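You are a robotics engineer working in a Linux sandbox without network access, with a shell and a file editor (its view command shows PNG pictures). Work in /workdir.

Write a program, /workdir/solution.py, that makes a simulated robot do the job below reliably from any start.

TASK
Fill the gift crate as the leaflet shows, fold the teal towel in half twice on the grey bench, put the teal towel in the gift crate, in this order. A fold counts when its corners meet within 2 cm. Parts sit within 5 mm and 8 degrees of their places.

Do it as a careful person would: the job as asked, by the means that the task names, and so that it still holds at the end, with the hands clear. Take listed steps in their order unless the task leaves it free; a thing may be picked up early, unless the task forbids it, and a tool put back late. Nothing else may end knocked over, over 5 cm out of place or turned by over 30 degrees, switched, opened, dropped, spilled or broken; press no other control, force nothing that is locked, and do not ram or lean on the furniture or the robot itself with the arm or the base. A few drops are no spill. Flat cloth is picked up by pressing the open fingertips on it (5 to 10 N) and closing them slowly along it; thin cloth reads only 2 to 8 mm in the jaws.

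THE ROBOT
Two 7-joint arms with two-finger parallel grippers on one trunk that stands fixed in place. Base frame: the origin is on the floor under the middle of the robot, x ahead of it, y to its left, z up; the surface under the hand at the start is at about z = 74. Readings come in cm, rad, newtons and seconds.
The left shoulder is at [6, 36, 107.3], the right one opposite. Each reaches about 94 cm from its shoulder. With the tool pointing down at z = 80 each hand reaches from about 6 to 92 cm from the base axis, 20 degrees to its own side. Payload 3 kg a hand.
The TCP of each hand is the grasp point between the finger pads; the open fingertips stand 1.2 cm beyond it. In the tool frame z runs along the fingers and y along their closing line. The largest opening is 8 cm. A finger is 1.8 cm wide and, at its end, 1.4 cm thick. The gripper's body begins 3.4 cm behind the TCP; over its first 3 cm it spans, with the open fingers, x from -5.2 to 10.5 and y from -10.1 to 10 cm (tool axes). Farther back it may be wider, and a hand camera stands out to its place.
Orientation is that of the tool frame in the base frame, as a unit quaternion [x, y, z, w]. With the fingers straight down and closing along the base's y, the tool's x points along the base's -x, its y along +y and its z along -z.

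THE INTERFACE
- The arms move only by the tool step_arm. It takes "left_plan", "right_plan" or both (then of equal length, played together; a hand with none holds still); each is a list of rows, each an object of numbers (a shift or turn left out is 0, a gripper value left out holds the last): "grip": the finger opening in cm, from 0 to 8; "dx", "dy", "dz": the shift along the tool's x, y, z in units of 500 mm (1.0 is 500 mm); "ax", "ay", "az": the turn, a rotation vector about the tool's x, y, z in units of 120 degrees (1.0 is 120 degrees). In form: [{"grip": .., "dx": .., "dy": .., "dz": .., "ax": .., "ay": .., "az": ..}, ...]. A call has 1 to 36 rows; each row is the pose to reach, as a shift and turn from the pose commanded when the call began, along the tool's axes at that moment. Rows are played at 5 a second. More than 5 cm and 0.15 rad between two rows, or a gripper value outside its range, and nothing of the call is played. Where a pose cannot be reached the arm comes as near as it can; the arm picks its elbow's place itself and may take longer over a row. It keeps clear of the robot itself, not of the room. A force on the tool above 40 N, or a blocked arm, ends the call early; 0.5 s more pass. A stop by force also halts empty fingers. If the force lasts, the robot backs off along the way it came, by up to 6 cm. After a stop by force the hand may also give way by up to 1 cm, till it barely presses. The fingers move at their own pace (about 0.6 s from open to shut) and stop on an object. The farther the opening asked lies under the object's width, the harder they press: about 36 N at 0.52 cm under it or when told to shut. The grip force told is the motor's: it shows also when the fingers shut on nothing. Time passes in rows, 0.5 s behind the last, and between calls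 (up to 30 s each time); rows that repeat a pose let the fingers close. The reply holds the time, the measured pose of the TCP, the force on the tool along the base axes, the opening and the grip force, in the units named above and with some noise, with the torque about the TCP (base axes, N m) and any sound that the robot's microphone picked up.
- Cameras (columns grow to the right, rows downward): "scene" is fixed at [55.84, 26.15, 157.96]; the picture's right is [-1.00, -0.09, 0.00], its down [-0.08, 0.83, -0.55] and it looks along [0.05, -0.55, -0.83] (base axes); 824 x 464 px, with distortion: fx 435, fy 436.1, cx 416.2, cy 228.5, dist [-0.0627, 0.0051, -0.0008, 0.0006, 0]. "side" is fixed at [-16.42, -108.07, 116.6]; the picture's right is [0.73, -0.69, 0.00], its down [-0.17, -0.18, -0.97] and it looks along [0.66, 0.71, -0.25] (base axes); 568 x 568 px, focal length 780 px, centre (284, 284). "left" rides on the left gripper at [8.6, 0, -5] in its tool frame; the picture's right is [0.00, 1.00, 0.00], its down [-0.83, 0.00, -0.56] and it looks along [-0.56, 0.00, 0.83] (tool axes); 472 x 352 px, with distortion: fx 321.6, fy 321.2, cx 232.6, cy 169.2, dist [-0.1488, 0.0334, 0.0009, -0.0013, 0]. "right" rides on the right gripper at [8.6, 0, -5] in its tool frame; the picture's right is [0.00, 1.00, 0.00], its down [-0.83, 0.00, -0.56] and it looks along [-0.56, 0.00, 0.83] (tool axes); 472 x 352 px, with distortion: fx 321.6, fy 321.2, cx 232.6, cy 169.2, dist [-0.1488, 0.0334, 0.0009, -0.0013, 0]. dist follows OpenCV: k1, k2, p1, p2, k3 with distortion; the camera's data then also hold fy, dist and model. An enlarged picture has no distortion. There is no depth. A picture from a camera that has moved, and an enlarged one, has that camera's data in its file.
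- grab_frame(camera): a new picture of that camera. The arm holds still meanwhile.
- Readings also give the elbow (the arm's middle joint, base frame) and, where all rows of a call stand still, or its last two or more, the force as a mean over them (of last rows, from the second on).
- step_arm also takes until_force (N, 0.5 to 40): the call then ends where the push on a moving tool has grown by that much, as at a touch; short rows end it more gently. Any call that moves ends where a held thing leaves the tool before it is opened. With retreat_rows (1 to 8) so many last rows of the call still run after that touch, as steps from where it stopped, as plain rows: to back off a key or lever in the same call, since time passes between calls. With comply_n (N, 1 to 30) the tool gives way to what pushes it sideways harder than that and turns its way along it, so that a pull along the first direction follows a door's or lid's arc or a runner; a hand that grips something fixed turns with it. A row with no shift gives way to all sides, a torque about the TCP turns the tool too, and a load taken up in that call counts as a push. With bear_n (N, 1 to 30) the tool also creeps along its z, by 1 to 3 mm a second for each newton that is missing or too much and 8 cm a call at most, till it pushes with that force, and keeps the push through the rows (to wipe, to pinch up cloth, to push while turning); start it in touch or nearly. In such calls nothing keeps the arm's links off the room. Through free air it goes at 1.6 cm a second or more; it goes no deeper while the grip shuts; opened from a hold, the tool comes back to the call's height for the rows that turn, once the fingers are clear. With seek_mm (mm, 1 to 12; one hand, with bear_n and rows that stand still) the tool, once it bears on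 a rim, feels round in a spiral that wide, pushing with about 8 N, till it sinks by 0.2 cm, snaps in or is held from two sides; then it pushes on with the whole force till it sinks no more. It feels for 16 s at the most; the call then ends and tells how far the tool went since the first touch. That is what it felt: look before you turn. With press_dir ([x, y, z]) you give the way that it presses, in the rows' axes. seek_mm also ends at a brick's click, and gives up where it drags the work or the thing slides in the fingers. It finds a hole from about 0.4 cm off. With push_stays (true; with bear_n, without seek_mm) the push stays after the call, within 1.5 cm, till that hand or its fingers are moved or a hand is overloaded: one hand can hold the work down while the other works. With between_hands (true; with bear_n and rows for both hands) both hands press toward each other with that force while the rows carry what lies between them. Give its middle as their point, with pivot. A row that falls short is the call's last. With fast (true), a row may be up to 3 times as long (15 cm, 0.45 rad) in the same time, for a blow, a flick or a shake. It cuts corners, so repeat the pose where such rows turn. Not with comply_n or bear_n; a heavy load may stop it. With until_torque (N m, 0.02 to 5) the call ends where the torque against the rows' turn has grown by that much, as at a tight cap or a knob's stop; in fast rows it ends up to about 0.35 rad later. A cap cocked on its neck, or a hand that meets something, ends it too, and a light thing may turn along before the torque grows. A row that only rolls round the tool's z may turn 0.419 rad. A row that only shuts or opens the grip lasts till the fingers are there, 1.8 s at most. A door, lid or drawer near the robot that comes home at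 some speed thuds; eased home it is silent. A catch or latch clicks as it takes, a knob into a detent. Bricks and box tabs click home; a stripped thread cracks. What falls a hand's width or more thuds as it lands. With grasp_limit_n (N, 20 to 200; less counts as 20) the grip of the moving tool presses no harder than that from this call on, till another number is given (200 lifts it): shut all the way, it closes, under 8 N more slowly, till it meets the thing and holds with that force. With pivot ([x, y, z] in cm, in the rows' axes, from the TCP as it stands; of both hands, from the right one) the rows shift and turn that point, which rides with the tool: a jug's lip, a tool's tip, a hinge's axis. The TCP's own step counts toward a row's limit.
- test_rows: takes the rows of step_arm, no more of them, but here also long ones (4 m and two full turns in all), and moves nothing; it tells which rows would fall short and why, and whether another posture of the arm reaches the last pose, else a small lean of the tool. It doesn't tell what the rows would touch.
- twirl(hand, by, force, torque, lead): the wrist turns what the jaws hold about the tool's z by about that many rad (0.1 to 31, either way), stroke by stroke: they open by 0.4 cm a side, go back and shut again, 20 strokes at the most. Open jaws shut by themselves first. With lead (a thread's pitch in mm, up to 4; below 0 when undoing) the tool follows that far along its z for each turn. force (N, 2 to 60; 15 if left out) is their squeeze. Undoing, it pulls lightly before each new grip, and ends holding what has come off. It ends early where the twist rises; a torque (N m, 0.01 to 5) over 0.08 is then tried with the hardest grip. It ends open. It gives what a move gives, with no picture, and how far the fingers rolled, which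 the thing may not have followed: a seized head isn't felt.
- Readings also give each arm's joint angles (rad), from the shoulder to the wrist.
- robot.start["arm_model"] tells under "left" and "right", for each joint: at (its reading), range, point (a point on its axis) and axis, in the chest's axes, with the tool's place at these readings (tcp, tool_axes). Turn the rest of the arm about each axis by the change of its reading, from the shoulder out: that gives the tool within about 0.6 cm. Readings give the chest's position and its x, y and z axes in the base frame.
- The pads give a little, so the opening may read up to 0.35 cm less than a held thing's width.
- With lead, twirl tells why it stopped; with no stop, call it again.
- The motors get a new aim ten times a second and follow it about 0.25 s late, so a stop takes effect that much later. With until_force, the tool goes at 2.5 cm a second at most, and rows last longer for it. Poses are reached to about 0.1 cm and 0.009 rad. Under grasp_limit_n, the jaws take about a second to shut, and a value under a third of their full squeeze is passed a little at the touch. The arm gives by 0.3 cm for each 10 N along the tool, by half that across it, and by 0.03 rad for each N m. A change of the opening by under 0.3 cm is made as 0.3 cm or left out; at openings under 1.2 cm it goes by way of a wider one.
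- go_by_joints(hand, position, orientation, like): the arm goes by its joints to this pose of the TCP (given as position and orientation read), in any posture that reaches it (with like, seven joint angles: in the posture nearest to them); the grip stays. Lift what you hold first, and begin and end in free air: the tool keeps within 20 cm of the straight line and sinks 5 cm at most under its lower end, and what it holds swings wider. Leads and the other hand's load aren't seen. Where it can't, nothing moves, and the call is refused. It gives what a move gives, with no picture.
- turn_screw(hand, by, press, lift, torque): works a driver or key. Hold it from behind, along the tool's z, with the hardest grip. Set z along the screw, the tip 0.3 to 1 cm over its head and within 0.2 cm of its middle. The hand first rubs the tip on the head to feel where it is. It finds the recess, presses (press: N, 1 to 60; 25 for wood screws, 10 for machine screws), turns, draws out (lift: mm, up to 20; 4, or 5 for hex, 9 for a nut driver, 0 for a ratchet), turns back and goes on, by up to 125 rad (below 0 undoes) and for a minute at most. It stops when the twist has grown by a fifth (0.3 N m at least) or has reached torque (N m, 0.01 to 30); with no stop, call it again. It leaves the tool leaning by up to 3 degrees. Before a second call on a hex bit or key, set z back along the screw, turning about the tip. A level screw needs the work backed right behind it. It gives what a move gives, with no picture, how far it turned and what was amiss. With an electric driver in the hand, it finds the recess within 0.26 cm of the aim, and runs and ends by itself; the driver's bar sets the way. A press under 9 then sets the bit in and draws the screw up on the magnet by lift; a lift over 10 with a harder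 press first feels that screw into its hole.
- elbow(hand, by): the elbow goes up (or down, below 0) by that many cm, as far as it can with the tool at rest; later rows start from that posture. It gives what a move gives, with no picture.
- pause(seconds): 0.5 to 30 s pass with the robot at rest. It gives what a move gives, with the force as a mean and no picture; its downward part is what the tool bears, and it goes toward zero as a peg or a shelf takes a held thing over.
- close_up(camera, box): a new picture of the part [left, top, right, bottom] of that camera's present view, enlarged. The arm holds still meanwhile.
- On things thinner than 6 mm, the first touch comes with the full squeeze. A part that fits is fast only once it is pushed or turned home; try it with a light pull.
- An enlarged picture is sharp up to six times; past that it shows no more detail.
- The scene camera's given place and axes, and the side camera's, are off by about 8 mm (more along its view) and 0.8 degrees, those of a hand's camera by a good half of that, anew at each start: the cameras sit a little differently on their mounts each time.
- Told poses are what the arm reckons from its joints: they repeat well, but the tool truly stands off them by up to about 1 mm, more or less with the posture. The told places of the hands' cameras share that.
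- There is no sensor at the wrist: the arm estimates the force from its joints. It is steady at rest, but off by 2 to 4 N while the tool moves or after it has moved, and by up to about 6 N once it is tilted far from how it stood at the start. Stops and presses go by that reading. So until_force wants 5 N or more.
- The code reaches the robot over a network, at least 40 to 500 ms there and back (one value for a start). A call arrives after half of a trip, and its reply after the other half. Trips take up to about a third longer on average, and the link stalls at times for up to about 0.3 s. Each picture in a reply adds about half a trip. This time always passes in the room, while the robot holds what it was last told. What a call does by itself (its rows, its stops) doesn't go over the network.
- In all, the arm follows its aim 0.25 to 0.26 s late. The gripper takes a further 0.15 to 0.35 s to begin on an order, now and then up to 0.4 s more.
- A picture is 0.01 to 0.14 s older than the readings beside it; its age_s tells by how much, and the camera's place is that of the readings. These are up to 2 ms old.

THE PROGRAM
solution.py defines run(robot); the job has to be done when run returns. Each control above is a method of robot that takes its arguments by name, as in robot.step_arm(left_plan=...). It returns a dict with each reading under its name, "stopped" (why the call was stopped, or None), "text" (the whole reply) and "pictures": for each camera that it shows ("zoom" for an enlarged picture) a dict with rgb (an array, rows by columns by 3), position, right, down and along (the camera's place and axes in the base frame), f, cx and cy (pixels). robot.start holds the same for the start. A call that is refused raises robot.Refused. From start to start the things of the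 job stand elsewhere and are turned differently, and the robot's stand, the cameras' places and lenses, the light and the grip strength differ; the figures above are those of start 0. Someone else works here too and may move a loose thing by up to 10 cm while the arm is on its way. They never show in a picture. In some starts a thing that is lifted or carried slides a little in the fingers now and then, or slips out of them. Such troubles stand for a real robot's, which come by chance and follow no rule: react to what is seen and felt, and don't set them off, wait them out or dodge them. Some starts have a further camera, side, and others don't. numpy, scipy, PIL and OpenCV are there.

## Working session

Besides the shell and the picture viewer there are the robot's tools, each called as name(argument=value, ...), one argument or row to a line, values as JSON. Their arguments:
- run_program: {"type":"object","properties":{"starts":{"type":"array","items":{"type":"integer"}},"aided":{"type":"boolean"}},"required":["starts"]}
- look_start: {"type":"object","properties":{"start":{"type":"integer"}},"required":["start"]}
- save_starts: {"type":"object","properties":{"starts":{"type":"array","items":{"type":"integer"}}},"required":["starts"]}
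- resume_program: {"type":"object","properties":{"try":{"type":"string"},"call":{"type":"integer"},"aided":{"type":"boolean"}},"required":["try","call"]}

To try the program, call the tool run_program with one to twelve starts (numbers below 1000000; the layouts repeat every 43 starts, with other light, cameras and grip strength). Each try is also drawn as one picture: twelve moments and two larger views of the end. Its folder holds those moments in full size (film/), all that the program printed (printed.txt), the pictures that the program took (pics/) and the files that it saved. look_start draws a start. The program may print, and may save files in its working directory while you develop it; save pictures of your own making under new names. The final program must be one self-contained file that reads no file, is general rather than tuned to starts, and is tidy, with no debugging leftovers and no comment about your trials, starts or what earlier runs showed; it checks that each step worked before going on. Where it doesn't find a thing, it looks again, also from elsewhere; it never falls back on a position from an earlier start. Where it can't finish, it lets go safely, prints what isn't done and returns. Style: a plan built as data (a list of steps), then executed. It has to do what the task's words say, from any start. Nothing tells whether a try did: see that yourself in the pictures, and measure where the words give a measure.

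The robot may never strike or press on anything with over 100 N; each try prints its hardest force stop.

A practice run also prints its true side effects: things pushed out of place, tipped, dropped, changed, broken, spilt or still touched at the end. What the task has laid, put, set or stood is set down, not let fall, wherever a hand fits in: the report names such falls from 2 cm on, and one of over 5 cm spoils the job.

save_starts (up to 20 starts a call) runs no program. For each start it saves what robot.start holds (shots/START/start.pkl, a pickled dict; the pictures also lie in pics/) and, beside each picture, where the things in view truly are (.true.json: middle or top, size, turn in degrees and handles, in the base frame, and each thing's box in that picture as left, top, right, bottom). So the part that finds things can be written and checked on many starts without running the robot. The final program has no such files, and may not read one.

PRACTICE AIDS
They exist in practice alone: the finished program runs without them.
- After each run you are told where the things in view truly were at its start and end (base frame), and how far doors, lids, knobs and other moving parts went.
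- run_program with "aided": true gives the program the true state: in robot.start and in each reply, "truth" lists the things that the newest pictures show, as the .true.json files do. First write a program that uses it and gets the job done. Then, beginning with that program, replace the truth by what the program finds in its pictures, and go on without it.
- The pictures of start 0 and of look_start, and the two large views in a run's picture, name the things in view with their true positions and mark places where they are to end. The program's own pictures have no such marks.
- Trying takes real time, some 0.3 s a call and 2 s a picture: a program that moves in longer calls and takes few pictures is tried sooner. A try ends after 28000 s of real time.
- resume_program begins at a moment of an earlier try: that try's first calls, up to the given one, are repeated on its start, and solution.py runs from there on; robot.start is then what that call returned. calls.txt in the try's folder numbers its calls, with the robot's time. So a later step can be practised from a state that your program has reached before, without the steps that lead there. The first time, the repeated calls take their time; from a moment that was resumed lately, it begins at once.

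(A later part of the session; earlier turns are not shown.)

```bash
cd /workdir && cat src/h_towel.py src/i_fold.py src/z_run.py
```

```text
# ---------------------------------------------------------------- spreading the towel

INSET = 2.2                                 # the hands take an edge this far from its ends
# Laying out: how far the fingertips have gone along, their height, and how much of the run-up is left.
LAY_PATH = ((0.0, 33.0, 1.0), (0.0, 26.5, 1.0), (4.5, 21.0, 0.4), (13.5, 12.0, 0.15), (21.0, 4.5, 0.0), (25.0, 1.0, 0.0))
RUN_UPS = (6.0, 1.0)
# A two-handed lift lays the towel along the site (way 1) or against it; sense -1 turns the held edge backward.
Lay = namedtuple("Lay", "way sense run_up")


class Spoiled(Exception):
    """The towel does not lie as the step needs it."""


def lay_stops(site, lay, span=None):
    """Stops that lay the hanging towel on the site, for two hands so far apart or for one."""
    out = yaw_of(site) + 180 * (lay.way < 0)

    def stops(y):
        return [Stop(apply(site, (lay.way * (run - share * lay.run_up - 14.6), y, z)), out, SET if z < 5 else AIR,
                     lay.sense * lay.way) for run, z, share in LAY_PATH]

    return {hand: stops(sign * span / 2) for hand, sign in SIGN.items()} if span else stops(0.0)


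def prepare_bench(world):
    """Makes both cameras ready and chooses where the towel is to lie."""
    helper = other(world.packer)
    world.park(world.packer)
    world.calibrate(helper)
    views = [see_towel(world)[1], *world.look_around("left", apply(world.bench(), (-16, 30, 0)), 40, (-40, 40))]
    world.front = find_front(world, views)
    square = np.array([(x, y, 0) for x, y in product((-15, 15), repeat=2)])
    sites = []
    for turn, depth, aside in product((0, -30, 30, -60, 60, -90, 90), (3, 5, 8, 12, 17), (15, 18, 22, 25)):
        corners = square @ about("z", turn).T
        site = world.front @ standing((depth - corners[:, 0].min(), aside - corners[:, 1].min()), 0, turn)
        cost = abs(turn) / 30 + max(8 - depth, 0) / 4 + depth / 40 + abs(aside - 23) / 3
        if cost < min((cost for cost, _ in sites), default=np.inf):
            ways = [lay_stops(site, Lay(way, 1, 1.0), SIDE - 2 * INSET) for way in (-1, 1)]
            taking = {hand: [stops[-1]._replace(leeway=TAKE)] for hand, stops in ways[0].items()}
            costs = [min(plan_strokes(None, stops)[0], 12) for stops in (taking, *ways)]
            sites.append((cost + costs[0] + min(costs[1:]) + 0.3 * max(costs[1:]), site))
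    world.site = min(sites, key=lambda option: option[0])[1]


def pairs_of(outline, last_hold):
    """Pairs of the outline's tips: how well worth lifting, whether they seem to span an edge, and the two."""
    pairs = []
    for (a, angle_a), (b, angle_b) in permutations(outline.tips(), 2):
        span, out = length(b - a), normal_of(unit(b - a))
        bulge, depth = ((outline.points - a) @ out).max(), ((a - outline.points) @ out).max()
        if span < 17 or bulge > depth + 4:
            continue
        square = sum(np.clip(1.3 - abs(angle - 90) / 30, 0, 1) for angle in (angle_a, angle_b))
        edge = square * np.clip(1.5 - bulge / 2, 0, 1) * np.clip(1.3 - abs(span - SIDE) / 5, 0, 1)
        again = last_hold is not None and max(np.linalg.norm(last_hold - tip, axis=1).min() for tip in (a, b)) < 8
        worth = 4 * edge * (0.4 if again else 1) + min(span, SIDE) / 2.5 + (360 - angle_a - angle_b) / 60 - 3 * again
        pairs.append((worth, edge > 0.9, a, b))
    return sorted(pairs, key=lambda pair: -pair[0])


def lift_options(world, outline, last_hold):
    """The ways to lift the towel by two places and lay it on the site."""
    for worth, is_edge, a, b in pairs_of(outline, last_hold)[:8]:
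        along = unit(b - a)
        pins = [outline.pin(point, normal_of(along)) for point in (a + INSET * along, b - INSET * along)]
        out, middle = bearing(normal_of(along)), np.mean(pins, axis=0)
        for lay in map(Lay._make, product((1, -1), (1, -1), RUN_UPS)):
            turn = wrap(yaw_of(world.site) + 180 * (lay.sense < 0) - out)
            if abs(turn) > 125:
                continue
            stops = lay_stops(world.site, lay, length(pins[1] - pins[0]))
            for hand, pin in zip(HANDS, pins[::-lay.sense]):
                raised = 0.6 * middle + 0.4 * outline.middle + about("z", turn / 3)[:2, :2] @ (pin - middle)
                stops[hand][:0] = [Stop(lifted(pin, 0.6), out, TAKE), Stop(lifted(pin, 5), out, AIR),
                                   Stop(lifted(raised, 27), out + turn / 3, AIR)]
            slack = (RUN_UPS[0] - lay.run_up) * (0.4 if is_edge else 0.05)
            yield Option(abs(turn) / 90 + (0.5 if is_edge else 2.5) * (lay.way > 0) + slack - worth, stops, lay)


def stretch(arms, nips):
    """Moves the hands apart until the towel is taut; returns their distance, or None if one lets go."""
    along, start = unit(nips["left"].tip - nips["right"].tip), length(nips["left"].tip - nips["right"].tip)

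    def pull_at(span):
        arms.play({hand: [(nip.moved(along * SIGN[hand] * (span - start) / 2).pose(), None)] * 3
                   for hand, nip in nips.items()})
        return (arms.force("right") - arms.force("left")) @ along / 2

    span = start - 2.4 * (start > 23)
    pull_at(span)
    span += 1.2
    slack, pull = pull_at(span), 0.0
    while pull < 2.5 and span < 35 and holding(arms, HANDS):
        span += 1.2
        pull = pull_at(span) - slack
    return span - pull / 3.5 if holding(arms, HANDS) else None


def lift_and_lay(world, relief, lift):
    """Returns where the fingertips let go, or None."""
    arms, first, span = world.arms, at_stop(lift.strokes, 0), None
    if not hover(world, first):
        return None
    pinch(arms, first, 1, 1.2)
    if holding(arms, HANDS) and carry(arms, {hand: nips[1:4] for hand, nips in lift.strokes.items()}, 3.0):
        span = stretch(arms, at_stop(lift.strokes, 3))
    if span:
        _, laying = plan_strokes(relief, lay_stops(world.site, lift.details, span), 1, [nip.side for nip in first.values()])
        laying = laying or {hand: nips[3:] for hand, nips in lift.strokes.items()}
        if carry(arms, laying, 2.0):
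            release(arms, at_stop(laying, -1))
            world.towel_spot = world.site[:2, 3]
            return np.array([nips[-1].tip[:2] for nips in laying.values()])
    put_down(world, HANDS)
    return None


def take_alone(world, relief, points, onward):
    """One hand pinches the towel at the first of the points that it can, and goes on by the easiest of the ways."""
    for point in points:
        top, options = 1.0 if relief.gaps(lifted(point, 0), 2) > -0.1 else CRATE_TOP, []
        for hand, out in product(HANDS, range(0, 360, 45)):
            pin = point - heading(out) * SWEEP / 2
            options += [Option(0.0, {hand: [Stop(lifted(pin, top), out, TAKE), *stops]}) for stops in onward(pin, out)]
        chosen = choose(world, relief, options)
        if chosen and hover(world, at_stop(chosen.strokes, 0)):
            pinch(world.arms, at_stop(chosen.strokes, 0), 1, 2.0)
            if holding(world.arms, chosen.strokes) and carry(world.arms, {hand: nips[1:] for hand, nips in chosen.strokes.items()}):
                release(world.arms, at_stop(chosen.strokes, -1))
                world.towel_spot = world.site[:2, 3]
            else:
                put_down(world, chosen.strokes)
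            return
    raise Failed("the towel cannot be taken where it lies")


def inner_points(outline):
    """The place deepest inside the outline, then places just inside its tips."""
    ring = outline.points.astype(np.float32)
    grid = [outline.middle + step for step in product(range(-9, 10), repeat=2)]
    deepest = max(grid, key=lambda point: cv2.pointPolygonTest(ring, tuple(point), True))
    return [deepest] + [tip + 3 * unit(deepest - tip) for tip, _ in sorted(outline.tips(), key=lambda tip: tip[1])]


def slide(world, relief, outline, shift):
    """Pulls the towel along the bench as it lies."""
    ring = outline.points - outline.points.mean(0)
    foremost = outline.points[(unit(ring) @ unit(shift)).argmax()] - 3.5 * unit(shift)
    take_alone(world, relief, [foremost, *inner_points(outline)],
               lambda pin, out: [[Stop(lifted(place, 2.5), out, SET) for place in (pin, pin + shift)]])


def hang_and_lay(world, relief, outline, attempt):
    """Lifts the towel with one hand until it falls open, and lays it down along the site."""
    def onward(pin, out):
        sense = 1 if abs(wrap(out - yaw_of(world.site))) <= 90 else -1
        return [[Stop(lifted(pin, 38), out, AIR), *lay_stops(world.site, Lay(way, sense, RUN_UPS[1]))] for way in (1, -1)]

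    points = inner_points(outline)
    take_alone(world, relief, np.roll(points, -attempt, axis=0), onward)


def better_places(world, outline):
    """Shifts that take the towel to the middle of the site, and into its nearest corner."""
    site, towel = (apply(invert(world.front), points)[:, :2] for points in (
        apply(world.site, [(x, y, 0) for x, y in product((-15, 15), repeat=2)]),
        [lifted(point, 0) for point in outline.points]))
    shifts = [world.site[:2, 3] - outline.middle, world.front[:2, :2] @ (site.min(0) - towel.min(0))]
    return [shift for shift in shifts if length(shift) > 4]


def spread_towel(world):
    """Lifts the towel by two places and lays it out, again and again, until it lies flat."""
    last_hold = None
    for attempt in range(14):
        outline, _ = see_towel(world)
        if outline.is_neat(1):
            return
        relief, options = Relief(world, None, 12), list(lift_options(world, outline, last_hold))
        for shift in better_places(world, outline) if on_free_bench(world, [outline.middle]) else ():
            options += [option._replace(cost=option.cost + 4, details=shift)
                        for option in lift_options(world, outline.moved(shift), None)]
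        lift = choose(world, relief, options)
        if lift is None or attempt % 7 == 6:
            last_hold = hang_and_lay(world, relief, outline, attempt)
        elif isinstance(lift.details, Lay):
            last_hold = lift_and_lay(world, relief, lift)
        else:
            last_hold = slide(world, relief, outline, lift.details)
    raise Failed("the towel does not come flat")


# ---------------------------------------------------------------- folding the towel and putting it away

# Folding: the share of the way across, and the height of the fingertips.
FOLD_PATH = ((0.0, 2.8), (0.15, 6.8), (0.5, 11.3), (0.8, 7.8), (0.95, 4.0))
BEYOND = {1: -0.6, 2: 0.7}                  # layers: how much farther than the mirror image the fingers go
SKEW = 1.0                                  # the second fold pushes its inner layer out, so the first sets it back
# Lifting the folded towel until it hangs, and laying it down: how far back from where it lies, and how high.
RAISE_PATH = ((1.0, 5.8), (6.0, 12.8), (10.0, 19.0), (10.0, 25.0))
LOWER_PATH = ((9.5, 25.0), (9.5, 13.5), (6.5, 9.2), (2.0, 5.2), (0.0, 2.0))
THINNEST_HOLD = {1: 0.12, 2: 0.62, 4: 1.2}  # layers: what the fingers read with all of them in between
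# A hand takes the edge at one corner and lands by another; aside is its place from there along the edge.
Hold = namedtuple("Hold", "corner landing aside")


def see_sheet(world, layers, floor=0.0):
    """The corners of the towel, anticlockwise, if it lies as a neat rectangle of so many layers."""
    outline, view = see_towel(world, layers, floor)
    if not outline.is_neat(layers):
        raise Spoiled(f"the towel does not lie neatly in {layers} layers")
    seen = [seen_corner(view, outline.corners, k, layers, floor) for k in range(4)]
    return np.array([rough if corner is None else corner for rough, corner in zip(outline.corners, seen)])


def outward(corners, k):
    """The outward direction of the side that begins at this corner."""
    return normal_of(unit(corners[(k + 1) % 4] - corners[k % 4]))


def on_free_bench(world, points):
    x, y, _ = apply(invert(world.front), [lifted(point, 0) for point in points]).T
    return x.min() > 2.5 and y.min() > 13.5 and y.max() < 62


def fold_stops(corners, k, hold, layers, drag):
    """The stops that take this side to the opposite one, after pulling the towel some way along."""
    out, far = outward(corners, k), outward(corners, k + 2)
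    pin = corners[hold.corner] - FLAP * out - hold.aside * normal_of(out)
    landing = corners[hold.landing] + (BEYOND[layers] - FLAP) * far + hold.aside * normal_of(far) + drag * out
    start = pin + drag * out
    stops = [Stop(lifted(pin, 0.4 * layers), bearing(out), TAKE), Stop(lifted(pin, 2.0), bearing(out), SET)]
    stops += [Stop(lifted(start + (landing - start) * share, z), bearing(out), SWING) for share, z in FOLD_PATH]
    return stops + [Stop(lifted(landing, 0.6 + 0.9 * layers), bearing(far), SET, -1)]


def fold_holds(world, corners, layers, open_side):
    """The sides that can be folded over, with the hands' holds."""
    for k in range(4):
        ends = [(k, (k - 1) % 4), ((k + 1) % 4, (k + 2) % 4)]
        along = -normal_of(outward(corners, k))
        if layers == 1:
            holds = [Hold(*ends[0], INSET), Hold(*ends[1], -INSET)]
            for way in (1, -1):
                if way * along @ world.site[:2, 1] < 0.6:
                    yield k, dict(zip(HANDS, holds[::way]))
        elif abs(along @ open_side) > 0.7 and (world.skew is None or outward(corners, k) @ world.skew < 0):
            way = 1 if along @ open_side < 0 else -1
            inset = length(corners[ends[0][0]] - corners[ends[1][0]]) / 2 - 1.0
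            for hand in HANDS:
                yield k, {hand: Hold(*ends[way < 0], way * inset)}


def fold_options(world, relief, corners, layers, open_side):
    """The ways to fold the towel, each with its corners afterwards and the direction of its open side."""
    stowing = {}
    for (k, holds), drag in product(fold_holds(world, corners, layers, open_side), (0, 4, 8, 12)):
        out = outward(corners, k)
        folded = corners + drag * out
        for near, far in ((k, k - 1), ((k + 1) % 4, (k + 2) % 4)):
            folded[near] = (folded[near] + folded[far]) / 2
        if not on_free_bench(world, folded):
            continue
        if layers == 2 and (k, drag) not in stowing:
            later = choose(world, relief, stow_options(world, folded, -out), 4, False)
            stowing[k, drag] = later.cost if later else 20
        cost = drag / 3 + (1 + out @ world.site[:2, 0] if layers == 1 else stowing[k, drag])
        stops = {hand: fold_stops(corners, k, hold, layers, drag) for hand, hold in holds.items()}
        yield Option(cost, stops, (folded, outward(corners, k + 2)))


def sight_edge(world, stops, edge, layers):
    """How the hands must shift for the towel's edge to be so far beyond their stops, or None if it is not near."""
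    views, shifts = [world.look(hand) for hand in stops], {}
    for hand, stop in stops.items():
        out = heading(stop.out)
        spot = stop.tip[:2] + edge * out
        shift = edge_shift(views, spot - 2 * normal_of(out), spot + 2 * normal_of(out), out, layers, 0.0)
        if shift is None:
            return None
        shifts[hand] = shift * out
    return shifts


def take_edge(world, option, layers):
    """Pinches all layers at the option's first stops; returns its strokes, shifted to where the edge was, or None."""
    arms = world.arms
    shifts = hover(world, at_stop(option.strokes, 0)) and sight_edge(world, at_stop(option.stops, 0), FLAP, layers)
    if not shifts:
        return None
    strokes = {hand: [nip.moved(shifts[hand]) for nip in nips] for hand, nips in option.strokes.items()}
    nips = at_stop(strokes, 0)
    if pinch(arms, nips, layers).min() > THINNEST_HOLD[layers] and holding(arms, nips):
        return strokes
    release(arms, nips)
    return None


def fold_towel(world, layers):
    """Folds the towel, which lies in so many layers, in half."""
    arms = world.arms
    for _ in range(4):
        corners, relief = see_sheet(world, layers), Relief(world, None, 12)
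        fold = choose(world, relief, fold_options(world, relief, corners, layers, world.open_side), layers)
        if fold is None:
            raise Spoiled("the towel cannot be folded where it lies")
        (folded, far), skew = fold.details, np.zeros(2)
        if layers == 1:
            world.skew = None
            second = choose(world, relief, fold_options(world, relief, folded, 2, far), 2, False)
            skew = world.skew = SKEW * (second.details[1] if second else normal_of(far))
        strokes = take_edge(world, fold, layers)
        if strokes is None:
            continue
        if carry(arms, {hand: nips[1:-2] for hand, nips in strokes.items()}, 2.0):
            shifts = sight_edge(world, at_stop(fold.stops, -1), FLAP - BEYOND[layers], layers)
            landing = {hand: [nip.moved(shifts[hand] + skew if shifts else skew) for nip in nips[-2:]]
                       for hand, nips in (fold.strokes if shifts else strokes).items()}
            if carry(arms, landing, 1.5):
                release(arms, at_stop(landing, -1))
                world.open_side, world.towel_spot = far, folded.mean(0)
                return
        put_down(world, strokes)
    raise Spoiled("the towel's edge cannot be taken")


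def stow_options(world, corners, open_side):
    """The ways to take the folded towel by its open end and lay it in the middle of its bay."""
    k = max(range(4), key=lambda k: outward(corners, k) @ open_side)
    out = outward(corners, k)
    pin = (corners[k] + corners[(k + 1) % 4]) / 2 - FLAP * out
    bay, reach = apply(world.crate.pose, (*BAY.mean(0), 0))[:2], (pin - corners.mean(0)) @ out
    for hand, turn in product(HANDS, (90, 180, 270)):
        way = yaw_of(world.crate.pose) + turn
        stops = [Stop(lifted(pin, 1.5), bearing(out), TAKE)]
        stops += [Stop(lifted(pin - back * out, z), bearing(out), SWING) for back, z in RAISE_PATH]
        stops += [Stop(lifted(bay + (reach - back) * heading(way), z + CRATE_FLOOR), way, SWING if back else SET)
                  for back, z in LOWER_PATH]
        yield Option(abs(wrap(way - bearing(out))) / 120, {hand: stops})


def stow_towel(world):
    """Carries the folded towel into the crate."""
    arms = world.arms
    world.park(other(world.packer))
    world.relocate_crate(world.packer)
    for _ in range(4):
        corners = see_sheet(world, 4)
        stowing = choose(world, Relief(world, None, 12), stow_options(world, corners, world.open_side), 4)
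        if stowing is None:
            raise Spoiled("the folded towel cannot be taken where it lies")
        strokes = take_edge(world, stowing, 4)
        if strokes is None:
            continue
        (hand, raising), (_, lowering) = *strokes.items(), *stowing.strokes.items()
        if not (carry(arms, {hand: raising[1:5] + lowering[5:6]}) and carry(arms, {hand: lowering[6:]}, 1.5)):
            put_down(world, [hand])
            raise Spoiled("the towel slipped on the way")
        release(arms, {hand: lowering[-1]}, FLAP)
        world.towel_spot = apply(world.crate.pose, (*BAY.mean(0), 0))[:2]
        return
    raise Spoiled("the folded towel cannot be taken")


def check_towel(world):
    corners = see_sheet(world, 4, CRATE_FLOOR)
    inside = apply(invert(world.crate.pose), [lifted(corner, 0) for corner in corners])[:, :2]
    if (inside < BAY[0] - 0.5).any() or (inside > BAY[1] + 0.5).any():
        raise Spoiled("the towel does not lie inside the crate")


# ---------------------------------------------------------------- the plan

Step = namedtuple("Step", "goal action arguments", defaults=[()])
SPREAD = Step("spread the towel", spread_towel)
PLAN = [
    Step("find the things", World.survey),
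    *(Step(f"put the {name} in its place", pack, (name,)) for name in PARTS),
    Step("check the filled crate", check_packing),
    Step("choose a place for folding", prepare_bench),
    SPREAD,
    Step("fold the towel in half", fold_towel, (1,)),
    Step("fold it in half again", fold_towel, (2,)),
    Step("put the towel in the crate", stow_towel),
    Step("check the towel in the crate", check_towel),
]
FRESH_STARTS = 4


def run(robot):
    world, number, restarts = World(Arms(robot)), 0, 0
    while number < len(PLAN):
        try:
            PLAN[number].action(world, *PLAN[number].arguments)
            number += 1
        except (Spoiled, Failed, robot.Refused) as trouble:
            if not isinstance(trouble, Spoiled) or restarts == FRESH_STARTS:
                print(f"Stopped: {trouble}. Not done: " + "; ".join(step.goal for step in PLAN[number:]))
                break
            number, restarts = PLAN.index(SPREAD), restarts + 1
    for hand in HANDS:
        world.park(hand)
```

```bash
cd /workdir && cat src/d_world.py; cat dev/hook.py dev/towel.py dev/only.py
```

```text
# ---------------------------------------------------------------- what stands where

SEARCH_LEVELS = (0.0, HOLDER_FLOOR, 1.0, HOLDER_TOP, INSERT_TOP)


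class World:
    """The things on the bench as they were last seen, and the ways of looking for them."""

    def __init__(self, arms):
        self.arms, self.cameras = arms, {hand: Camera() for hand in HANDS}
        self.crate, self.holder = make_crate(), make_holder()
        self.parts = {name: Body(name, part.solids) for name, part in PARTS.items()}
        self.packed, self.misses, self.packer, self.just_found = set(), [], None, None
        self.front = self.site = self.towel_spot = self.open_side = self.skew = None

    def bodies(self, but=None):
        things = (self.crate, self.holder, *self.parts.values())
        return [body for body in things if body.pose is not None and not (but and body.name == but.name)]

    def bench(self):
        """A frame under the crate's middle whose x points to the back of the bench."""
        yaw, place = yaw_of(self.crate.pose), self.crate.pose[:3, 3]
        yaw += 180 * (abs(wrap(yaw - bearing(place))) > 90)
        if self.holder.pose is not None:
            yaw += wrap(yaw_of(self.holder.pose) - yaw, 180) / 2
        return standing(place, BENCH_Z, yaw)

    def leaflet(self):
        """A leaning board in front of where the leaflet stands, behind the crate and the holder."""
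        bench = self.bench()
        back = max(apply(invert(bench) @ body.pose, [(-end, 0, 0), (end, 0, 0)])[:, 0].max()
                   for body, end in ((self.crate, 17.3), (self.holder, 16.0)) if body.pose is not None)
        board = box((0, 20), (-62, 28), (0, 33), "bench")
        return Body("leaflet", [board], bench @ pose((back + 3.0, 0, 0), about("y", 36)))

    def on_bench(self, origin, rays):
        """Which rays meet the part of the bench where the job's things can be."""
        hits = origin + rays * (BENCH_Z - origin[2]) / np.minimum(rays[:, 2:], -1e-3)
        x, y, _ = apply(invert(self.bench()), hits).T
        return (np.abs(x) < 34) & (np.abs(y) < 65)

    def seat(self, part):
        return self.crate.pose @ pose(PARTS[part.name].seat)

    def is_seated(self, part):
        off = invert(self.seat(part)) @ part.pose
        turned = 0 if part.round else abs(wrap(yaw_of(off), 180))
        return length(off[:2, 3]) < 0.6 and abs(off[2, 3]) < 0.45 and max(tilt_of(off), turned) < 7

    def note(self, part):
        """Parts in their places ride with the crate from now on."""
        self.packed.discard(part.name)
        if self.is_seated(part):
            self.packed.add(part.name)
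            part.pose = self.seat(part)

    def put_crate(self, frame):
        self.crate.pose = frame
        for name in self.packed:
            self.parts[name].pose = self.seat(self.parts[name])

    def parking(self, hand):
        return pose((46, min(self.crate.pose[1, 3] + 52, 46) if hand == "left" else -46, 111), tool_axes(0))

    def park(self, hand):
        """Takes the open hand up and out of the other's way."""
        if length((self.arms.pose(hand) - self.parking(hand))[:3, 3]) > 3:
            self.arms.travel(hand, self.parking(hand), 8)
            self.arms.unwind(hand)

    # ------------------------------------------------------------ looking

    def look(self, hand):
        picture = self.arms.call("grab_frame", camera=hand)["pictures"][hand]
        return View(picture, self.cameras[hand], self.arms.pose(hand), self.arms.width(hand))

    def look_around(self, hand, target, distance, turns, steepest=-20):
        views = []
        for turn in turns:
            self.arms.travel(hand, viewpoint(hand, target, distance, turn, steepest))
            views.append(self.look(hand))
        return views

    def survey(self):
        """Finds the crate, the holder and the parts."""
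        for reach, side, pitch in ((44, 22, -8), (46, 16, 15), (34, 30, -20)):
            views = []
            for hand, y in zip(HANDS, (side, -side)):
                self.arms.travel(hand, pose((reach, y, 114), tool_axes(0, pitch)), 8)
                views.append(self.look(hand))
            if self.find_crate(views):
                middle = apply(self.bench(), (0, -11, 0))
                self.packer = min(HANDS, key=lambda hand: length(middle - SHOULDER[hand]))
                self.park(other(self.packer))
                if self.calibrate(self.packer, views):
                    break
        else:
            raise Failed("the crate was not found")
        self.take_stock()

    def find_crate(self, views):
        found = search(self.crate, views, [], lambda origin, rays: 1, [0.0], False)
        if found and found[0][1] > 50 * len(views):
            self.put_crate(found[0][0])
            return True
        return False

    def calibrate(self, hand, earlier=()):
        """Learns how the hand's camera sits on its mount from views of the crate."""
        camera, middle = self.cameras[hand], self.crate.pose[:3, 3] + UP * 3
        turns = (-65, 0, 65) if hand == self.packer else SIGN[hand] * np.array((-70, -25, 20))
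        views = self.look_around(hand, middle, 38, turns)
        views += self.look_around(hand, apply(self.bench(), (0, -16, 4)), 42, (35, -35)) * (hand == self.packer)
        earlier = [view for view in earlier if view.camera is camera]
        for chosen in (views + earlier, views):
            camera.mount = np.zeros(6)
            share = align(self.crate, chosen, self.bodies(self.crate), freedom(self.crate.pose),
                          (2, 1, 0.5, 0.25, 0.25), camera)
            self.put_crate(self.crate.pose)
            camera.calibrated = share > 0.65
            if camera.calibrated or not self.find_crate(views):
                break
        return camera.calibrated

    def follow_crate(self, views):
        """Brings the crate's pose up to date if it is near where it was."""
        crate = self.crate.at(self.crate.pose)
        share = align(crate, views, self.bodies(crate), freedom(crate.pose, slide=0.5, turn=0.03))
        if share > 0.4:
            self.put_crate(crate.pose)
        return share > 0.4

    def relocate_crate(self, hand):
        for distance, turns in ((40, (-30, 30)), (52, (-50, 0, 50))):
            views = self.look_around(hand, self.crate.pose[:3, 3], distance, turns)
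            if self.follow_crate(views) or (self.find_crate(views) and self.follow_crate(views)):
                return views
        raise Failed("the crate was not found again")

    def find_holder(self, views):
        """Tries the poses that pairs of parts in their pockets would give the holder."""
        loose = [part for part in self.parts.values() if part.pose is not None and part.name not in self.packed]
        stock = np.array([(*PARTS[part.name].stock, 0) for part in loose])
        seen = np.array([(*part.pose[:2, 3], BENCH_Z) for part in loose])
        guesses = []
        for a, b in combinations(range(len(loose)), 2):
            axes = about("z", bearing(seen[b] - seen[a]) - bearing(stock[b] - stock[a]))
            frame = pose((seen[a] + seen[b] - axes @ (stock[a] + stock[b])) / 2, axes)
            guesses.append((np.minimum(np.linalg.norm(apply(frame, stock) - seen, axis=1), 1.5).sum(), frame))
        frames = [frame for _, frame in sorted(guesses, key=lambda guess: guess[0])[:2]]
        best = 0.3
        for frame in frames + [self.holder.pose] * (self.holder.pose is not None):
            holder = self.holder.at(frame)
            share = align(holder, views, self.bodies(holder), freedom(frame, slide=0.7, turn=0.05))
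            if share > best:
                best, self.holder.pose = share, holder.pose

    def take_stock(self):
        """Finds the parts that stand to the right of the crate; the least colourful ones come last."""
        views = self.look_around(self.packer, apply(self.bench(), (0, -22, 4)), 42, (-35, 35))
        order = sorted(self.parts.values(), key=lambda part: {"black": 1, "white": 2}.get(part.solids[0].colour, 0))
        for part in order:
            self.find(part, views, False)
        self.find_holder(views)
        for part in order:
            if part.pose is None or self.stand(part, views) < 0.35:
                self.locate(part)

    def levels(self, part):
        """The heights on which the part can rest where it is, the likeliest first."""
        foot = np.append(part.middle[:2], BENCH_Z + 0.3)
        if self.crate.distance(foot) < 0 or length((self.seat(part) - part.pose)[:2, 3]) < 1:
            return PARTS[part.name].seat[2], CRATE_FLOOR, INSERT_TOP
        if self.holder.pose is None or self.holder.distance(foot) < 0:
            return HOLDER_FLOOR, HOLDER_TOP
        return 0.0,

    def stand(self, part, views):
        """Aligns a part that is known to stand upright."""
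        part.pose = standing(part.middle, BENCH_Z + self.levels(part)[0], yaw_of(part.pose))
        return align(part, views, self.bodies(part), freedom(part.pose))

    def settle(self, part, views):
        """Aligns the part freely, and rests it on a level if it all but stands or lies there."""
        others = self.bodies(part)
        share = align(part, views, others, freedom(part.pose, 1.0, 1.0, 0.2, 0.2), (0.8, 0.4, 0.2, 0.2))
        up, middle, best = part.pose[2, :3], part.middle, share - 0.1
        sides = [UP, -UP, unit(up * (1, 1, 0))] if part.round else [*np.eye(3), *-np.eye(3)]
        side = max(sides, key=lambda side: side @ up)
        axes = Rotation.align_vectors([UP], [part.pose[:3, :3] @ side])[0].as_matrix() @ part.pose[:3, :3]
        rise = length(side * (*part.half[:2], part.height / 2))
        for level in self.levels(part) if side @ up > 0.985 else ():
            lift = BENCH_Z + level + rise - middle[2]
            resting = part.at(pose(middle + UP * lift, axes) @ pose(-UP * part.height / 2))
            fit = align(resting, views, others, freedom(resting.pose), (0.4, 0.2)) if abs(lift) < 1.1 else 0.0
            if fit - 0.05 * abs(lift) > best:
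                best, share, part.pose = fit - 0.05 * abs(lift), fit, resting.pose
        return share

    def find(self, part, views, tumbled):
        """Searches the views for the part; a tumbled one may lie in any way."""
        others, best, tried = self.bodies(part), 0.0, []
        found = search(part, views, others, self.on_bench, SEARCH_LEVELS[:5 if tumbled else 2], tumbled)
        for frame, score in found:
            if score < 0.4 * found[0][1] or any(np.abs(frame - old)[:3, 2:].max() < 0.25 for old in tried):
                continue
            tried.append(frame)
            trial = part.at(frame)
            share = self.settle(trial, views) if tumbled else self.stand(trial, views)
            turn = upturn(trial, views, others) if tumbled and len(part.solids) == 1 else 0
            if turn:
                trial.pose = trial.turned(about("x", turn))
                share = self.settle(trial, views)
            colours, cover = agreement(trial, views, others)
            quality = share ** 2 * (colours + 0.4) * cover ** 0.5
            if share > 0.35 and quality > best:
                best, part.pose = quality, trial.pose
        if best:
            self.note(part)
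        return best > 0

    def confirm(self, part, views):
        """Refines the part's pose and says whether it still is where it was."""
        trial = part.at(part.pose)
        share = align(trial, views, self.bodies(part), freedom(part.pose, slide=0.3, turn=0.06))
        if share < 0.5 or length(trial.middle - part.middle) > 0.8:
            return False
        part.pose = trial.pose
        return True

    def locate(self, part):
        """Looks for the part round its last place, then farther off, and checks its neighbours too."""
        bench = self.bench()
        near = apply(bench, (0, -22, 3)) if part.pose is None else np.append(part.middle[:2], BENCH_Z + 3)
        elsewhere = [apply(bench, (x, y, 2)) for x, y in ((0, -26), (-4, 0), (0, 24), (0, -46), (16, -12))]
        self.packed.discard(part.name)
        for spot, distance in [(near, 32)] + [(spot, 46) for spot in elsewhere]:
            for _ in range(2):
                views = self.look_around(self.packer, spot, distance, (-60, 60), 0)
                views += self.look_around(self.packer, spot, distance, (0,))
                self.review(views, part)
                if not self.find(part, views, True):
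                    break
                if distance < 40 and length(part.middle - spot) < 9:
                    self.just_found = part
                    return
                spot, distance = part.middle, 32
        raise Failed(f"the {part.name} was not found")

    def review(self, views, sought):
        """Checks the other things that the views show."""
        def shown(body):
            return sum(len(visible_edges(view, body, self.bodies(body))[0]) for view in views)

        if shown(self.crate) > 300 and not self.follow_crate(views):
            self.relocate_crate(self.packer)
        for part in self.parts.values():
            if part is not sought and part.pose is not None and part.name not in self.packed:
                if shown(part) > 30 and not self.confirm(part, views):
                    self.find(part, views, True)
        self.find_holder(views)




# ---- dev hook
import pickle,time,traceback
np.set_printoptions(suppress=True,precision=2,linewidth=170)
NAMES={'gift card':'gift card','hand cream jar':'hand cream jar','lotion bottle':'small lotion bottle','body wash bottle':'small body wash bottle','shampoo bottle':'small shampoo bottle','nail brush carton':'nail brush carton','scent roller':'scent roller','lip balm':'lip balm','soap carton':'guest soap carton','gift crate':'gift crate','holder':'toiletries holder'}
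TR=[];LOG=[];TRUTH={};CTX={'t':0,'n':0,'tag':[]}
def say(*a): TR.append('%d|%.0f '%(CTX['n'],CTX['t'])+' '.join(str(x) for x in a))
def _wrap(owner,name,after=None,tag=True):
    g=globals(); old=getattr(owner,name) if owner else g[name]
    def new(*a,**k):
        if tag: CTX['tag'].append(name)
        try: r=old(*a,**k)
        finally:
            if tag: CTX['tag'].pop()
        if after: after(r,*a,**k)
        return r
    if owner: setattr(owner,name,new)
    else: g[name]=new
def _call(r,s,control,**k):
    CTX['n']+=1; CTX['t']=r.get('time',CTX['t'])
    for t in r.get('truth') or []:
        if 'top' not in t: TRUTH[t['name']]=t
    if r.get('stopped') and 'as much' not in r['stopped']: say('  STOP',CTX['tag'][-1:],r['stopped'][:110],*[(r[h+'_position'],r[h+'_elbow'],r[h+'_wrist_force']) for h in HANDS if h+'_plan' in k and 'seek_mm' not in k and 'left the' not in r['stopped']])
    if 'out of reach' in r.get('text',''): say('  SHORT',CTX['tag'][-1:])
    if 'seek_mm' in k: say('  SEEK',(r['stopped'] or '')[:80])
_wrap(Arms,'call',_call,False)
def _look(v,w,h): CTX['w']=w; LOG.append(dict(cam=h,tag='/'.join(CTX['tag']),pic=v.picture,T=dict(TRUTH),tool=v.tool,w=w.arms.width(h),t=CTX['t'],n=CTX['n'],mount=v.camera.mount.copy(),poses={b.name:b.pose.copy() for b in w.bodies()}))
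_wrap(World,'look',_look,False)
def err(b):
    t=TRUTH.get(NAMES[b.name])
    return 'err %s tilt %.0f/%.0f'%(b.middle-t['centre'],tilt_of(b.pose),t['tilt']) if t and b.pose is not None else 'tilt %.0f'%tilt_of(b.pose) if b.pose is not None else None
def _plan(mv,w,rl,p,held=None,may=True):
    if mv.hold is not None:
        f=lambda F:'tw%d l%d'%(twist(w.packer,F@mv.hold),np.degrees(np.arccos(min(1,-(F@mv.hold)[2,2]))))
        say(p.name[:9],'c%.1f w%.1f'%(mv.cost,mv.width),mv.hold[:3,3]-UP*p.height,f(mv.start),f(mv.goal),('direct' if mv.direct else 'REST')+' REPLAN'*bool(held),'dz%.1f'%(mv.goal[2,3]-w.seat(p)[2,3]))
_wrap(None,'plan_move',_plan)
_wrap(World,'locate',lambda r,w,p:say('  LOCATED',p.name[:9],'crate xy',apply(invert(w.crate.pose),p.middle),'axis',p.pose[:3,2]@w.crate.pose[:3,:3],err(p),'packed'*(p.name in w.packed),'LOG',len(LOG)))
_wrap(World,'relocate_crate',lambda r,w,h:say('  RELOCATED crate'))
_wrap(World,'confirm',lambda r,w,p,v:r or say('  unconfirmed',CTX['tag'][-1:],p.name[:9],err(p),'LOG',len(LOG)),False)
_wrap(World,'take_stock',lambda r,w:say('stock',w.packer,'worst',max((length(b.middle[:2]-TRUTH[NAMES[b.name]]['centre'][:2]),b.name) for b in w.bodies()) if TRUTH else ''))
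_wrap(None,'measure_hold',lambda r,w,p,h,v:(length((r-h)[:3,3])>.4 or abs(r-h)[:3,:3].max()>.04) and say('  hold changed',(r-h)[:3,3],'%.0f deg'%(abs(r-h)[:3,:3].max()*57),err(p)))
_wrap(None,'bring',lambda r,w,rl,p,mv,h:r or say('  LOST',p.name[:9],w.arms.width(w.packer)))
_wrap(None,'pick_up',lambda r,w,p,mv:r is None and say('  not picked'))
_cr=Arms.can_reach
def can_reach(s,goals):
    r=_cr(s,goals)
    if not r: say('  cannot',s.robot.test_rows(**{h+'_plan':s.rows(s.pose(h),p) for h,p in s.paths(goals,shift=40.,turn=1.2).items()})['text'][:130].replace('\n',' '))
    return r
Arms.can_reach=can_reach
#EXTRA
_run=run
def run(robot):
    for t in robot.start.get('truth') or []:
        if 'top' not in t: TRUTH[t['name']]=t
    try: _run(robot)
    except Exception: say(traceback.format_exc()); print(traceback.format_exc()[-300:])
    finally:
        say('end'); open('trace.txt','w').write('\n'.join(TR)+'\n'); pickle.dump(LOG,open('log.pkl','wb'))

# ---- towel hooks
def tw():
    t=TRUTH.get('teal towel')
    return (np.array(t['own_corners']),t['lies_open'],t['top_z']) if t else (np.zeros((4,3)),0,0)
def _see(r,w,layers=1,floor=0.):
    o=r[0]; C,op,top=tw(); LOG[-1].update(outline=o.points,layers=layers)
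    say('see L%d'%layers,'area %.0f'%o.area,o.sides,'gap %.1f'%max(np.linalg.norm(o.points-c,axis=1).min() for c in o.corners),'open',op,'top',top,'LOG',len(LOG)-1)
_wrap(None,'see_towel',_see)
def _sheet(r,w,layers,floor=0.):
    C,op,top=tw(); D=np.linalg.norm(C[:,None]-C,axis=2)
    if layers==1: say('sheet err',np.array([C[np.linalg.norm(C[:,:2]-c,axis=1).argmin(),:2]-c for c in r]).ravel(),'z',C[:,2]); return
    u=w.open_side; A=np.c_[u,-normal_of(u)]
    if layers==2:
        S=C[np.argsort(C[:,:2]@A[:,1])]; P=[p[np.argsort(p[:,2])] for p in (S[:2],S[2:])]
        say('RESULT fold1',*[(p[1,:2]-p[0,:2])@A for p in P],'z',*[p[:,2] for p in P]); return
    S=C[np.argsort(C[:,2])]
    if floor: 
        k=min(range(4),key=lambda k:length(r[k]-C[:,:2].mean(0))); e=[unit(r[k]-r[(k+s)%4]) for s in(1,-1)]; e.sort(key=lambda v:-abs(v@CTX['way'])); A=np.c_[e[0],e[1]]
    elif (S[0,:2]-r.mean(0))@A[:,1]<0: A[:,1]*=-1
    say('RESULT',('crate' if floor else 'fold2'),'max %.2f'%D.max(),*((S[1:,:2]-S[0,:2])@A),'z',S[:,2],apply(invert(w.crate.pose),lifted(r.mean(0),0))[:2] if floor else '')
_wrap(None,'see_sheet',_sheet)
_wrap(None,'pinch',lambda r,a,n,l,c=0:say('pinch',[(h,a.width(h),round(float(a.pose(h)[2,3]),2),int(p.roll),int(p.pitch),int(twist(h,p.pose()))) for h,p in n.items()]))
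_wrap(None,'stretch',lambda r,a,n:say('stretch %.1f'%length(n['left'].tip-n['right'].tip),r and round(r,1)))
def _ch(r,w,rl,o,layers=1,tested=True):
    if not tested: return
    if not r: say('no option'); return
    d=r.details; n=r.strokes
    say('chose %.1f'%r.cost,tuple(d) if isinstance(d,Lay) else 'far %.0f'%bearing(d[1]) if isinstance(d,tuple) else d,[(h[0],s[0].side,int(s[-1].roll),int(s[-1].pitch),int(r.stops[h][-1].out)) for h,s in n.items()],
        'drag %.0f'%length(d[0].mean(0)-LOG[-1]['outline'].mean(0)-d[1]*7.4) if isinstance(d,tuple) and not isinstance(d,Lay) else '')
    LOG[-1].update(pins=[s[0].tip for s in n.values()])
_wrap(None,'choose',_ch)
_wrap(None,'slide',lambda r,w,rl,o,s:say('  slid',s))
_wrap(Arms,'unwind',lambda r,a,h:abs(a.readings[h+'_joint angles'][2])>.35 and say('  still wound',h),False)
_wrap(None,'sight_edge',lambda r,w,s,e,l:say('  unseen edge LOG',len(LOG)) if r is None else say('sight',[round(float(r[h]@heading(s[h].out)),2) for h in s]))
_wrap(None,'put_down',lambda r,w,h:say('  PUT DOWN'))
_wrap(None,'hover',lambda r,w,n:r or say('  no hover'))
_wrap(None,'hang_and_lay',lambda r,*a:say('  hung'))
_wrap(None,'release',lambda r,a,n,o=0:CTX.update(way=heading(list(n.values())[0].yaw+90)))
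_wrap(None,'carry',lambda r,a,s,*k:r or say('  carry failed',[a.width(h) for h in s]))
def _prep(w):
    prepare_bench(w); s=invert(w.front)@w.site; say('site',s[:2,3],'%.0f'%yaw_of(s),'front',w.front[:2,3],'%.1f'%yaw_of(w.front),[c.calibrated for c in w.cameras.values()])
PLAN=[s._replace(action=_prep) if s.action is prepare_bench else s for s in PLAN]
PLAN=[s for s in PLAN if s.action not in (pack,check_packing)]; FRESH_STARTS=0
```

```bash
cd /workdir && cat runs/034_start42/trace.txt | cut -c1-260 | tail -32; head -c 1500 runs/034_start42/calls.txt; ls runs/034_start42
```

```text
45|67 pinch [('left', 0.97, 75.9, 0, 0, -43), ('right', 0.85, 75.59, 0, 0, 71)]
52|80 stretch 17.7 22.6
62|100 see L1 area 562 [26.22 29.36] gap 10.7 open 0.65 top 77.6 LOG 18
62|100 chose -21.1 (-1, 1, 6.0) [('l', 1, 0, 0, 179), ('r', -1, 0, 0, 179)] 
67|117 pinch [('left', 0.53, 75.44, 0, 0, -135), ('right', 1.08, 75.48, 0, 0, -25)]
73|128 stretch 23.7 23.8
83|148 see L1 area 870 [29.71 30.15] gap 0.9 open 1.0 top 75.2 LOG 19
86|151 see L1 area 870 [29.8  30.16] gap 1.1 open 1.0 top 75.2 LOG 20
86|151 sheet err [ 0.22  0.17 -0.14 -0.08 -0.05 -0.07  0.31 -0.13] z [75.  74.4 74.3 75.2]
86|151 chose 0.0 far -1 [('l', -1, 0, 0, -1), ('r', 1, 0, 0, -1)] drag 0
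89|157 sight [-0.18, 0.02]
93|164   STOP ['pinch'] stopped in row 4 (left hand): the force on the tool passed its limit at 40 N (the readings are from after the  ([38.6, 31.58, 75.5], [23.7, 32.99, 134.61], [-0.1, -0.4, 1.3]) ([38.19, 6.68, 75.51], [21.5, -17.8, 129.59], [0.3, 0.0, 2.6]
93|164 pinch [('left', 4.49, 75.5, 0, 0, -83), ('right', 4.44, 75.51, 0, 0, 38)]
100|177 see L1 area 865 [29.88 29.89] gap 0.9 open 0.98 top 75.2 LOG 23
100|177 sheet err [ 0.12  0.26 -0.16 -0.13 -0.03 -0.06  0.1  -0.32] z [74.3 74.4 74.3 75.2]
100|177 chose 0.0 far -1 [('l', -1, 0, 0, 0), ('r', 1, 0, 0, 0)] drag 0
103|183 sight [-0.23, 0.02]
107|190   STOP ['pinch'] stopped in row 4 (left hand): the force on the tool passed its limit at 40 N (the readings are from after the  ([38.84, 31.85, 75.43], [23.81, 32.89, 134.5], [-0.8, 0.4, 1.1]) ([37.87, 6.55, 75.49], [21.29, -17.8, 129.7], [0.5, -2.0, 3
107|190 pinch [('left', 5.01, 75.43, 0, 0, -84), ('right', 4.51, 75.49, 0, 0, 38)]
114|203 see L1 area 867 [29.8  30.03] gap 0.9 open 0.99 top 75.1 LOG 26
114|203 sheet err [ 0.03  0.36 -0.12 -0.01  0.   -0.04  0.15 -0.22] z [74.3 74.4 74.3 75.1]
114|203 chose 0.0 far -1 [('l', -1, 0, 0, -1), ('r', 1, 0, 0, -1)] drag 0
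117|209 sight [-0.18, -0.03]
121|216   STOP ['pinch'] stopped in row 4 (left hand): the force on the tool passed its limit at 40 N (the readings are from after the  ([38.93, 31.56, 75.49], [23.9, 33.01, 134.4], [0.0, -0.4, 0.5]) ([38.1, 6.51, 75.51], [21.08, -17.61, 129.68], [0.3, -0.2, 2
121|216 pinch [('left', 4.46, 75.49, 0, 0, -84), ('right', 4.46, 75.51, 0, 0, 38)]
130|232 see L1 area 865 [29.69 30.03] gap 0.9 open 0.98 top 75.1 LOG 29
130|232 sheet err [-0.01  0.31 -0.14 -0.1  -0.04 -0.13  0.05 -0.52] z [74.3 74.4 74.3 75.1]
130|232 chose 0.0 far -1 [('l', -1, 0, 0, -1), ('r', 1, 0, 0, -1)] drag 0
133|237 sight [-0.18, -0.03]
137|245   STOP ['pinch'] stopped in row 4 (left hand): the force on the tool passed its limit at 40 N (the readings are from after the  ([38.94, 31.79, 75.45], [23.81, 33.61, 134.61], [-0.7, -0.6, 0.6]) ([38.15, 6.64, 75.5], [20.9, -17.39, 129.6], [0.3, -0.9, 
137|245 pinch [('left', 4.53, 75.45, 0, 0, -84), ('right', 4.53, 75.5, 0, 0, 38)]
143|258 end
1 1.6 s step_arm
2 1.7 s grab_frame
3 3.5 s step_arm
4 3.6 s grab_frame
5 5.3 s step_arm
6 7.1 s step_arm
7 7.1 s grab_frame
8 9.8 s step_arm
9 9.9 s grab_frame
10 12.5 s step_arm
11 12.6 s grab_frame
12 14.8 s step_arm
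13 14.9 s grab_frame
14 17.6 s step_arm
15 17.6 s grab_frame
16 19.6 s step_arm
17 19.7 s grab_frame
18 22.4 s step_arm
19 22.5 s grab_frame
20 26.4 s step_arm
21 30.4 s step_arm
22 30.5 s grab_frame
23 31.8 s go_by_joints
24 33.7 s step_arm
25 33.8 s grab_frame
26 35.9 s step_arm
27 36.0 s grab_frame
28 37.2 s step_arm
29 38.0 s step_arm
30 38.1 s grab_frame
31 40.8 s step_arm
32 40.9 s grab_frame
33 44.1 s step_arm
34 44.2 s grab_frame
35 46.5 s step_arm
36 46.6 s grab_frame
37 49.6 s step_arm
38 49.7 s grab_frame
39 52.0 s step_arm
40 52.1 s grab_frame
41 52.7 s test_rows
42 57.4 s step_arm
43 60.0 s step_arm
44 61.4 s step_arm
45 63.6 s step_arm
46 67.4 s step_arm
47 72.3 s step_arm
48 73.5 s step_arm
49 74.7 s step_arm
50 75.9 s step_arm
51 77.1 s step_arm
52 78.3 s step_arm
53 79.5 s step_arm
54 85.3 s step_arm
55 87.7 s step_arm
56 89.5 s step_arm
57 90.5 s step_arm
58 94.1 s step_arm
59 95.0 s step_arm
60 96.2 s step_arm
61 97.7 s go_by_joints
62 100.5 s step_arm
63 100.6 s grab_frame
64 101.3 s test_rows
65 106.6 s step_arm
66 109.2 s step_arm
67 110.6 s step_arm
68 112.8 s step_arm
69 116.6 s step_arm
70 121.6 s step_arm
71 122.8 s step_arm
72 124.0 s step_arm
73 125.2 s step_arm
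74 126.3 s step_arm
75 127.5 s step_arm
76 133.3 s step_arm
77 135.7 s calls.txt
film
film.png
log.pkl
pics
printed.txt
solution.py
trace.txt
```

```bash
cd /workdir && grep -h -B1 -A1 STOP runs/031*/trace.txt runs/034_start{0,4,5}/trace.txt | cut -c1-260
```

```text
191|453 stretch 20.9 24.8
196|469   STOP [] stopped in row 13 (left hand): the arm was blocked; the commanded pose is now the measured one ([44.28, 30.19, 110.73], [-1.59, 43.21, 138.21], [-0.8, -1.3, -2.1])
198|474 end
--
28|38   SHORT []
29|39   STOP [] stopped (right hand): the force on the tool passed its limit at 40 N (the readings are from after the stop); t
30|40   STOP [] stopped in row 2 (right hand): the force on the tool passed its limit at 41 N (the readings are from after the ([46.64, -28.29, 107.18], [18.7, 14.0, 127.8], [3.0, 0.2, 1.5])
30|40   SHORT []
--
283|560 lift -inf None [(9.4, 0, 26.4), (8.4, 0, 24.8), (8.2, 0, 22.5)]
284|564   STOP ['hover'] stopped in row 6 (left hand): the arm was blocked; the commanded pose is now the measured one ([44.74, 33.55, 110.91], [-0.4, 47.39, 137.21], [1.7, -2.9, 1.6])
289|579 pinch [('right', 1.16, 76.17, 0, 0, -2)]
--
28|49   SHORT []
29|50   STOP [] stopped (right hand): the force on the tool passed its limit at 40 N (the readings are from after the stop) (h
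30|52   STOP [] stopped in row 2 (right hand): the force on the tool passed its limit at 43 N (the readings are from after the ([45.97, -28.83, 107.88], [19.6, 15.5, 128.8], [-0.9, -0.5, -1.0])
30|52   SHORT []
--
246|552 pinch [('left', 1.1, 76.42, 0, 0, -17)]
249|563   STOP ['release'] stopped in row 3 (left hand): the force on the tool passed its limit at 41 N (the readings are from after the  ([75.06, 16.92, 77.21], [33.89, 23.91, 119.3], [-2.2, 2.4, 12.8])
250|565   hung
--
316|742 lift 1.9 (1, -1) [(14.2, 0, 26.3), (10.4, 0, 31.4), (10.2, 0, 29.7)]
317|746   STOP ['hover'] stopped in row 5 (left hand): the arm was blocked (forearm on something outside); the commanded pose is now th ([48.36, 30.05, 111.73], [6.4, 47.61, 137.78], [1.8, 1.4, 0.5])
322|763 pinch [('right', 0.87, 76.03, 0, 0, -1)]
325|770   slid [  1.29 -10.53]
326|772   STOP [] stopped in row 2 (left hand): the arm was blocked (forearm on something outside); the commanded pose is now th ([47.36, 30.75, 111.48], [4.71, 47.51, 137.82], [0.5, 3.6, -0.6])
328|777 end
--
88|172 sight moved [ 0.19 -0.25  0.06  0.45] err [-0.31  0.1   0.12 -0.28]
92|182   STOP ['pinch'] stopped in row 12 (left hand): the force on the tool passed its limit at 40 N (the readings are from after the ([51.04, 25.18, 75.49], [27.49, 33.09, 131.79], [0.3, -1.4, 5.5]) ([50.0, 1.24, 75.54], [28.3, -23.4, 127.6], [0.7, -0.3, 3.2
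92|182 pinch [('left', 0.59, 75.49, 0, 0, -78), ('right', 0.69, 75.54, 0, 0, 48)]
--
108|256 sight moved [ 0.02 -0.35  0.04  0.25] err [-0.08 -0.01  0.22 -0.36]
112|267   STOP ['pinch'] stopped in row 6 (left hand): the force on the tool passed its limit at 40 N (the readings are from after the  ([49.18, 24.74, 75.48], [26.5, 31.99, 132.41], [-0.4, 0.9, 1.7]) ([50.55, 0.41, 75.53], [28.0, -22.99, 127.7], [-0.3, 1.3, 3
112|267 pinch [('left', 3.51, 75.48, 0, 0, -73), ('right', 3.36, 75.53, 0, 0, 54)]
--
84|173 sight [0.02, -0.08]
88|184   STOP ['pinch'] stopped in row 10 (left hand): the force on the tool passed its limit at 40 N (the readings are from after the ([54.5, 26.64, 75.48], [28.17, 32.3, 130.99], [0.5, -2.8, 4.2]) ([54.76, 1.46, 75.61], [28.08, -20.98, 126.19], [-0.5, 1.3, 3
88|184 pinch [('left', 1.33, 75.48, 0, 0, -79), ('right', 1.51, 75.61, 0, 0, 53)]
--
21|27 stock right worst (0.23799092775440003, 'gift card')
29|42   STOP [] stopped in row 5 (left hand): the force on the tool passed its limit at 40 N (the readings are from after the  ([49.94, -26.13, 107.29], [19.59, 14.2, 127.39], [1.2, 2.1, -0.5])
34|48 see L1 area 181 [17.56 18.41] gap 10.3 open 0.21 top 80.1 LOG 14
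--
24|37   SHORT []
30|46   STOP [] stopped in row 5 (right hand): the force on the tool passed its limit at 40 N (the readings are from after the ([50.45, -28.63, 103.47], [18.2, 12.71, 126.69], [-0.9, 2.7, -2.5])
30|46   SHORT []
```

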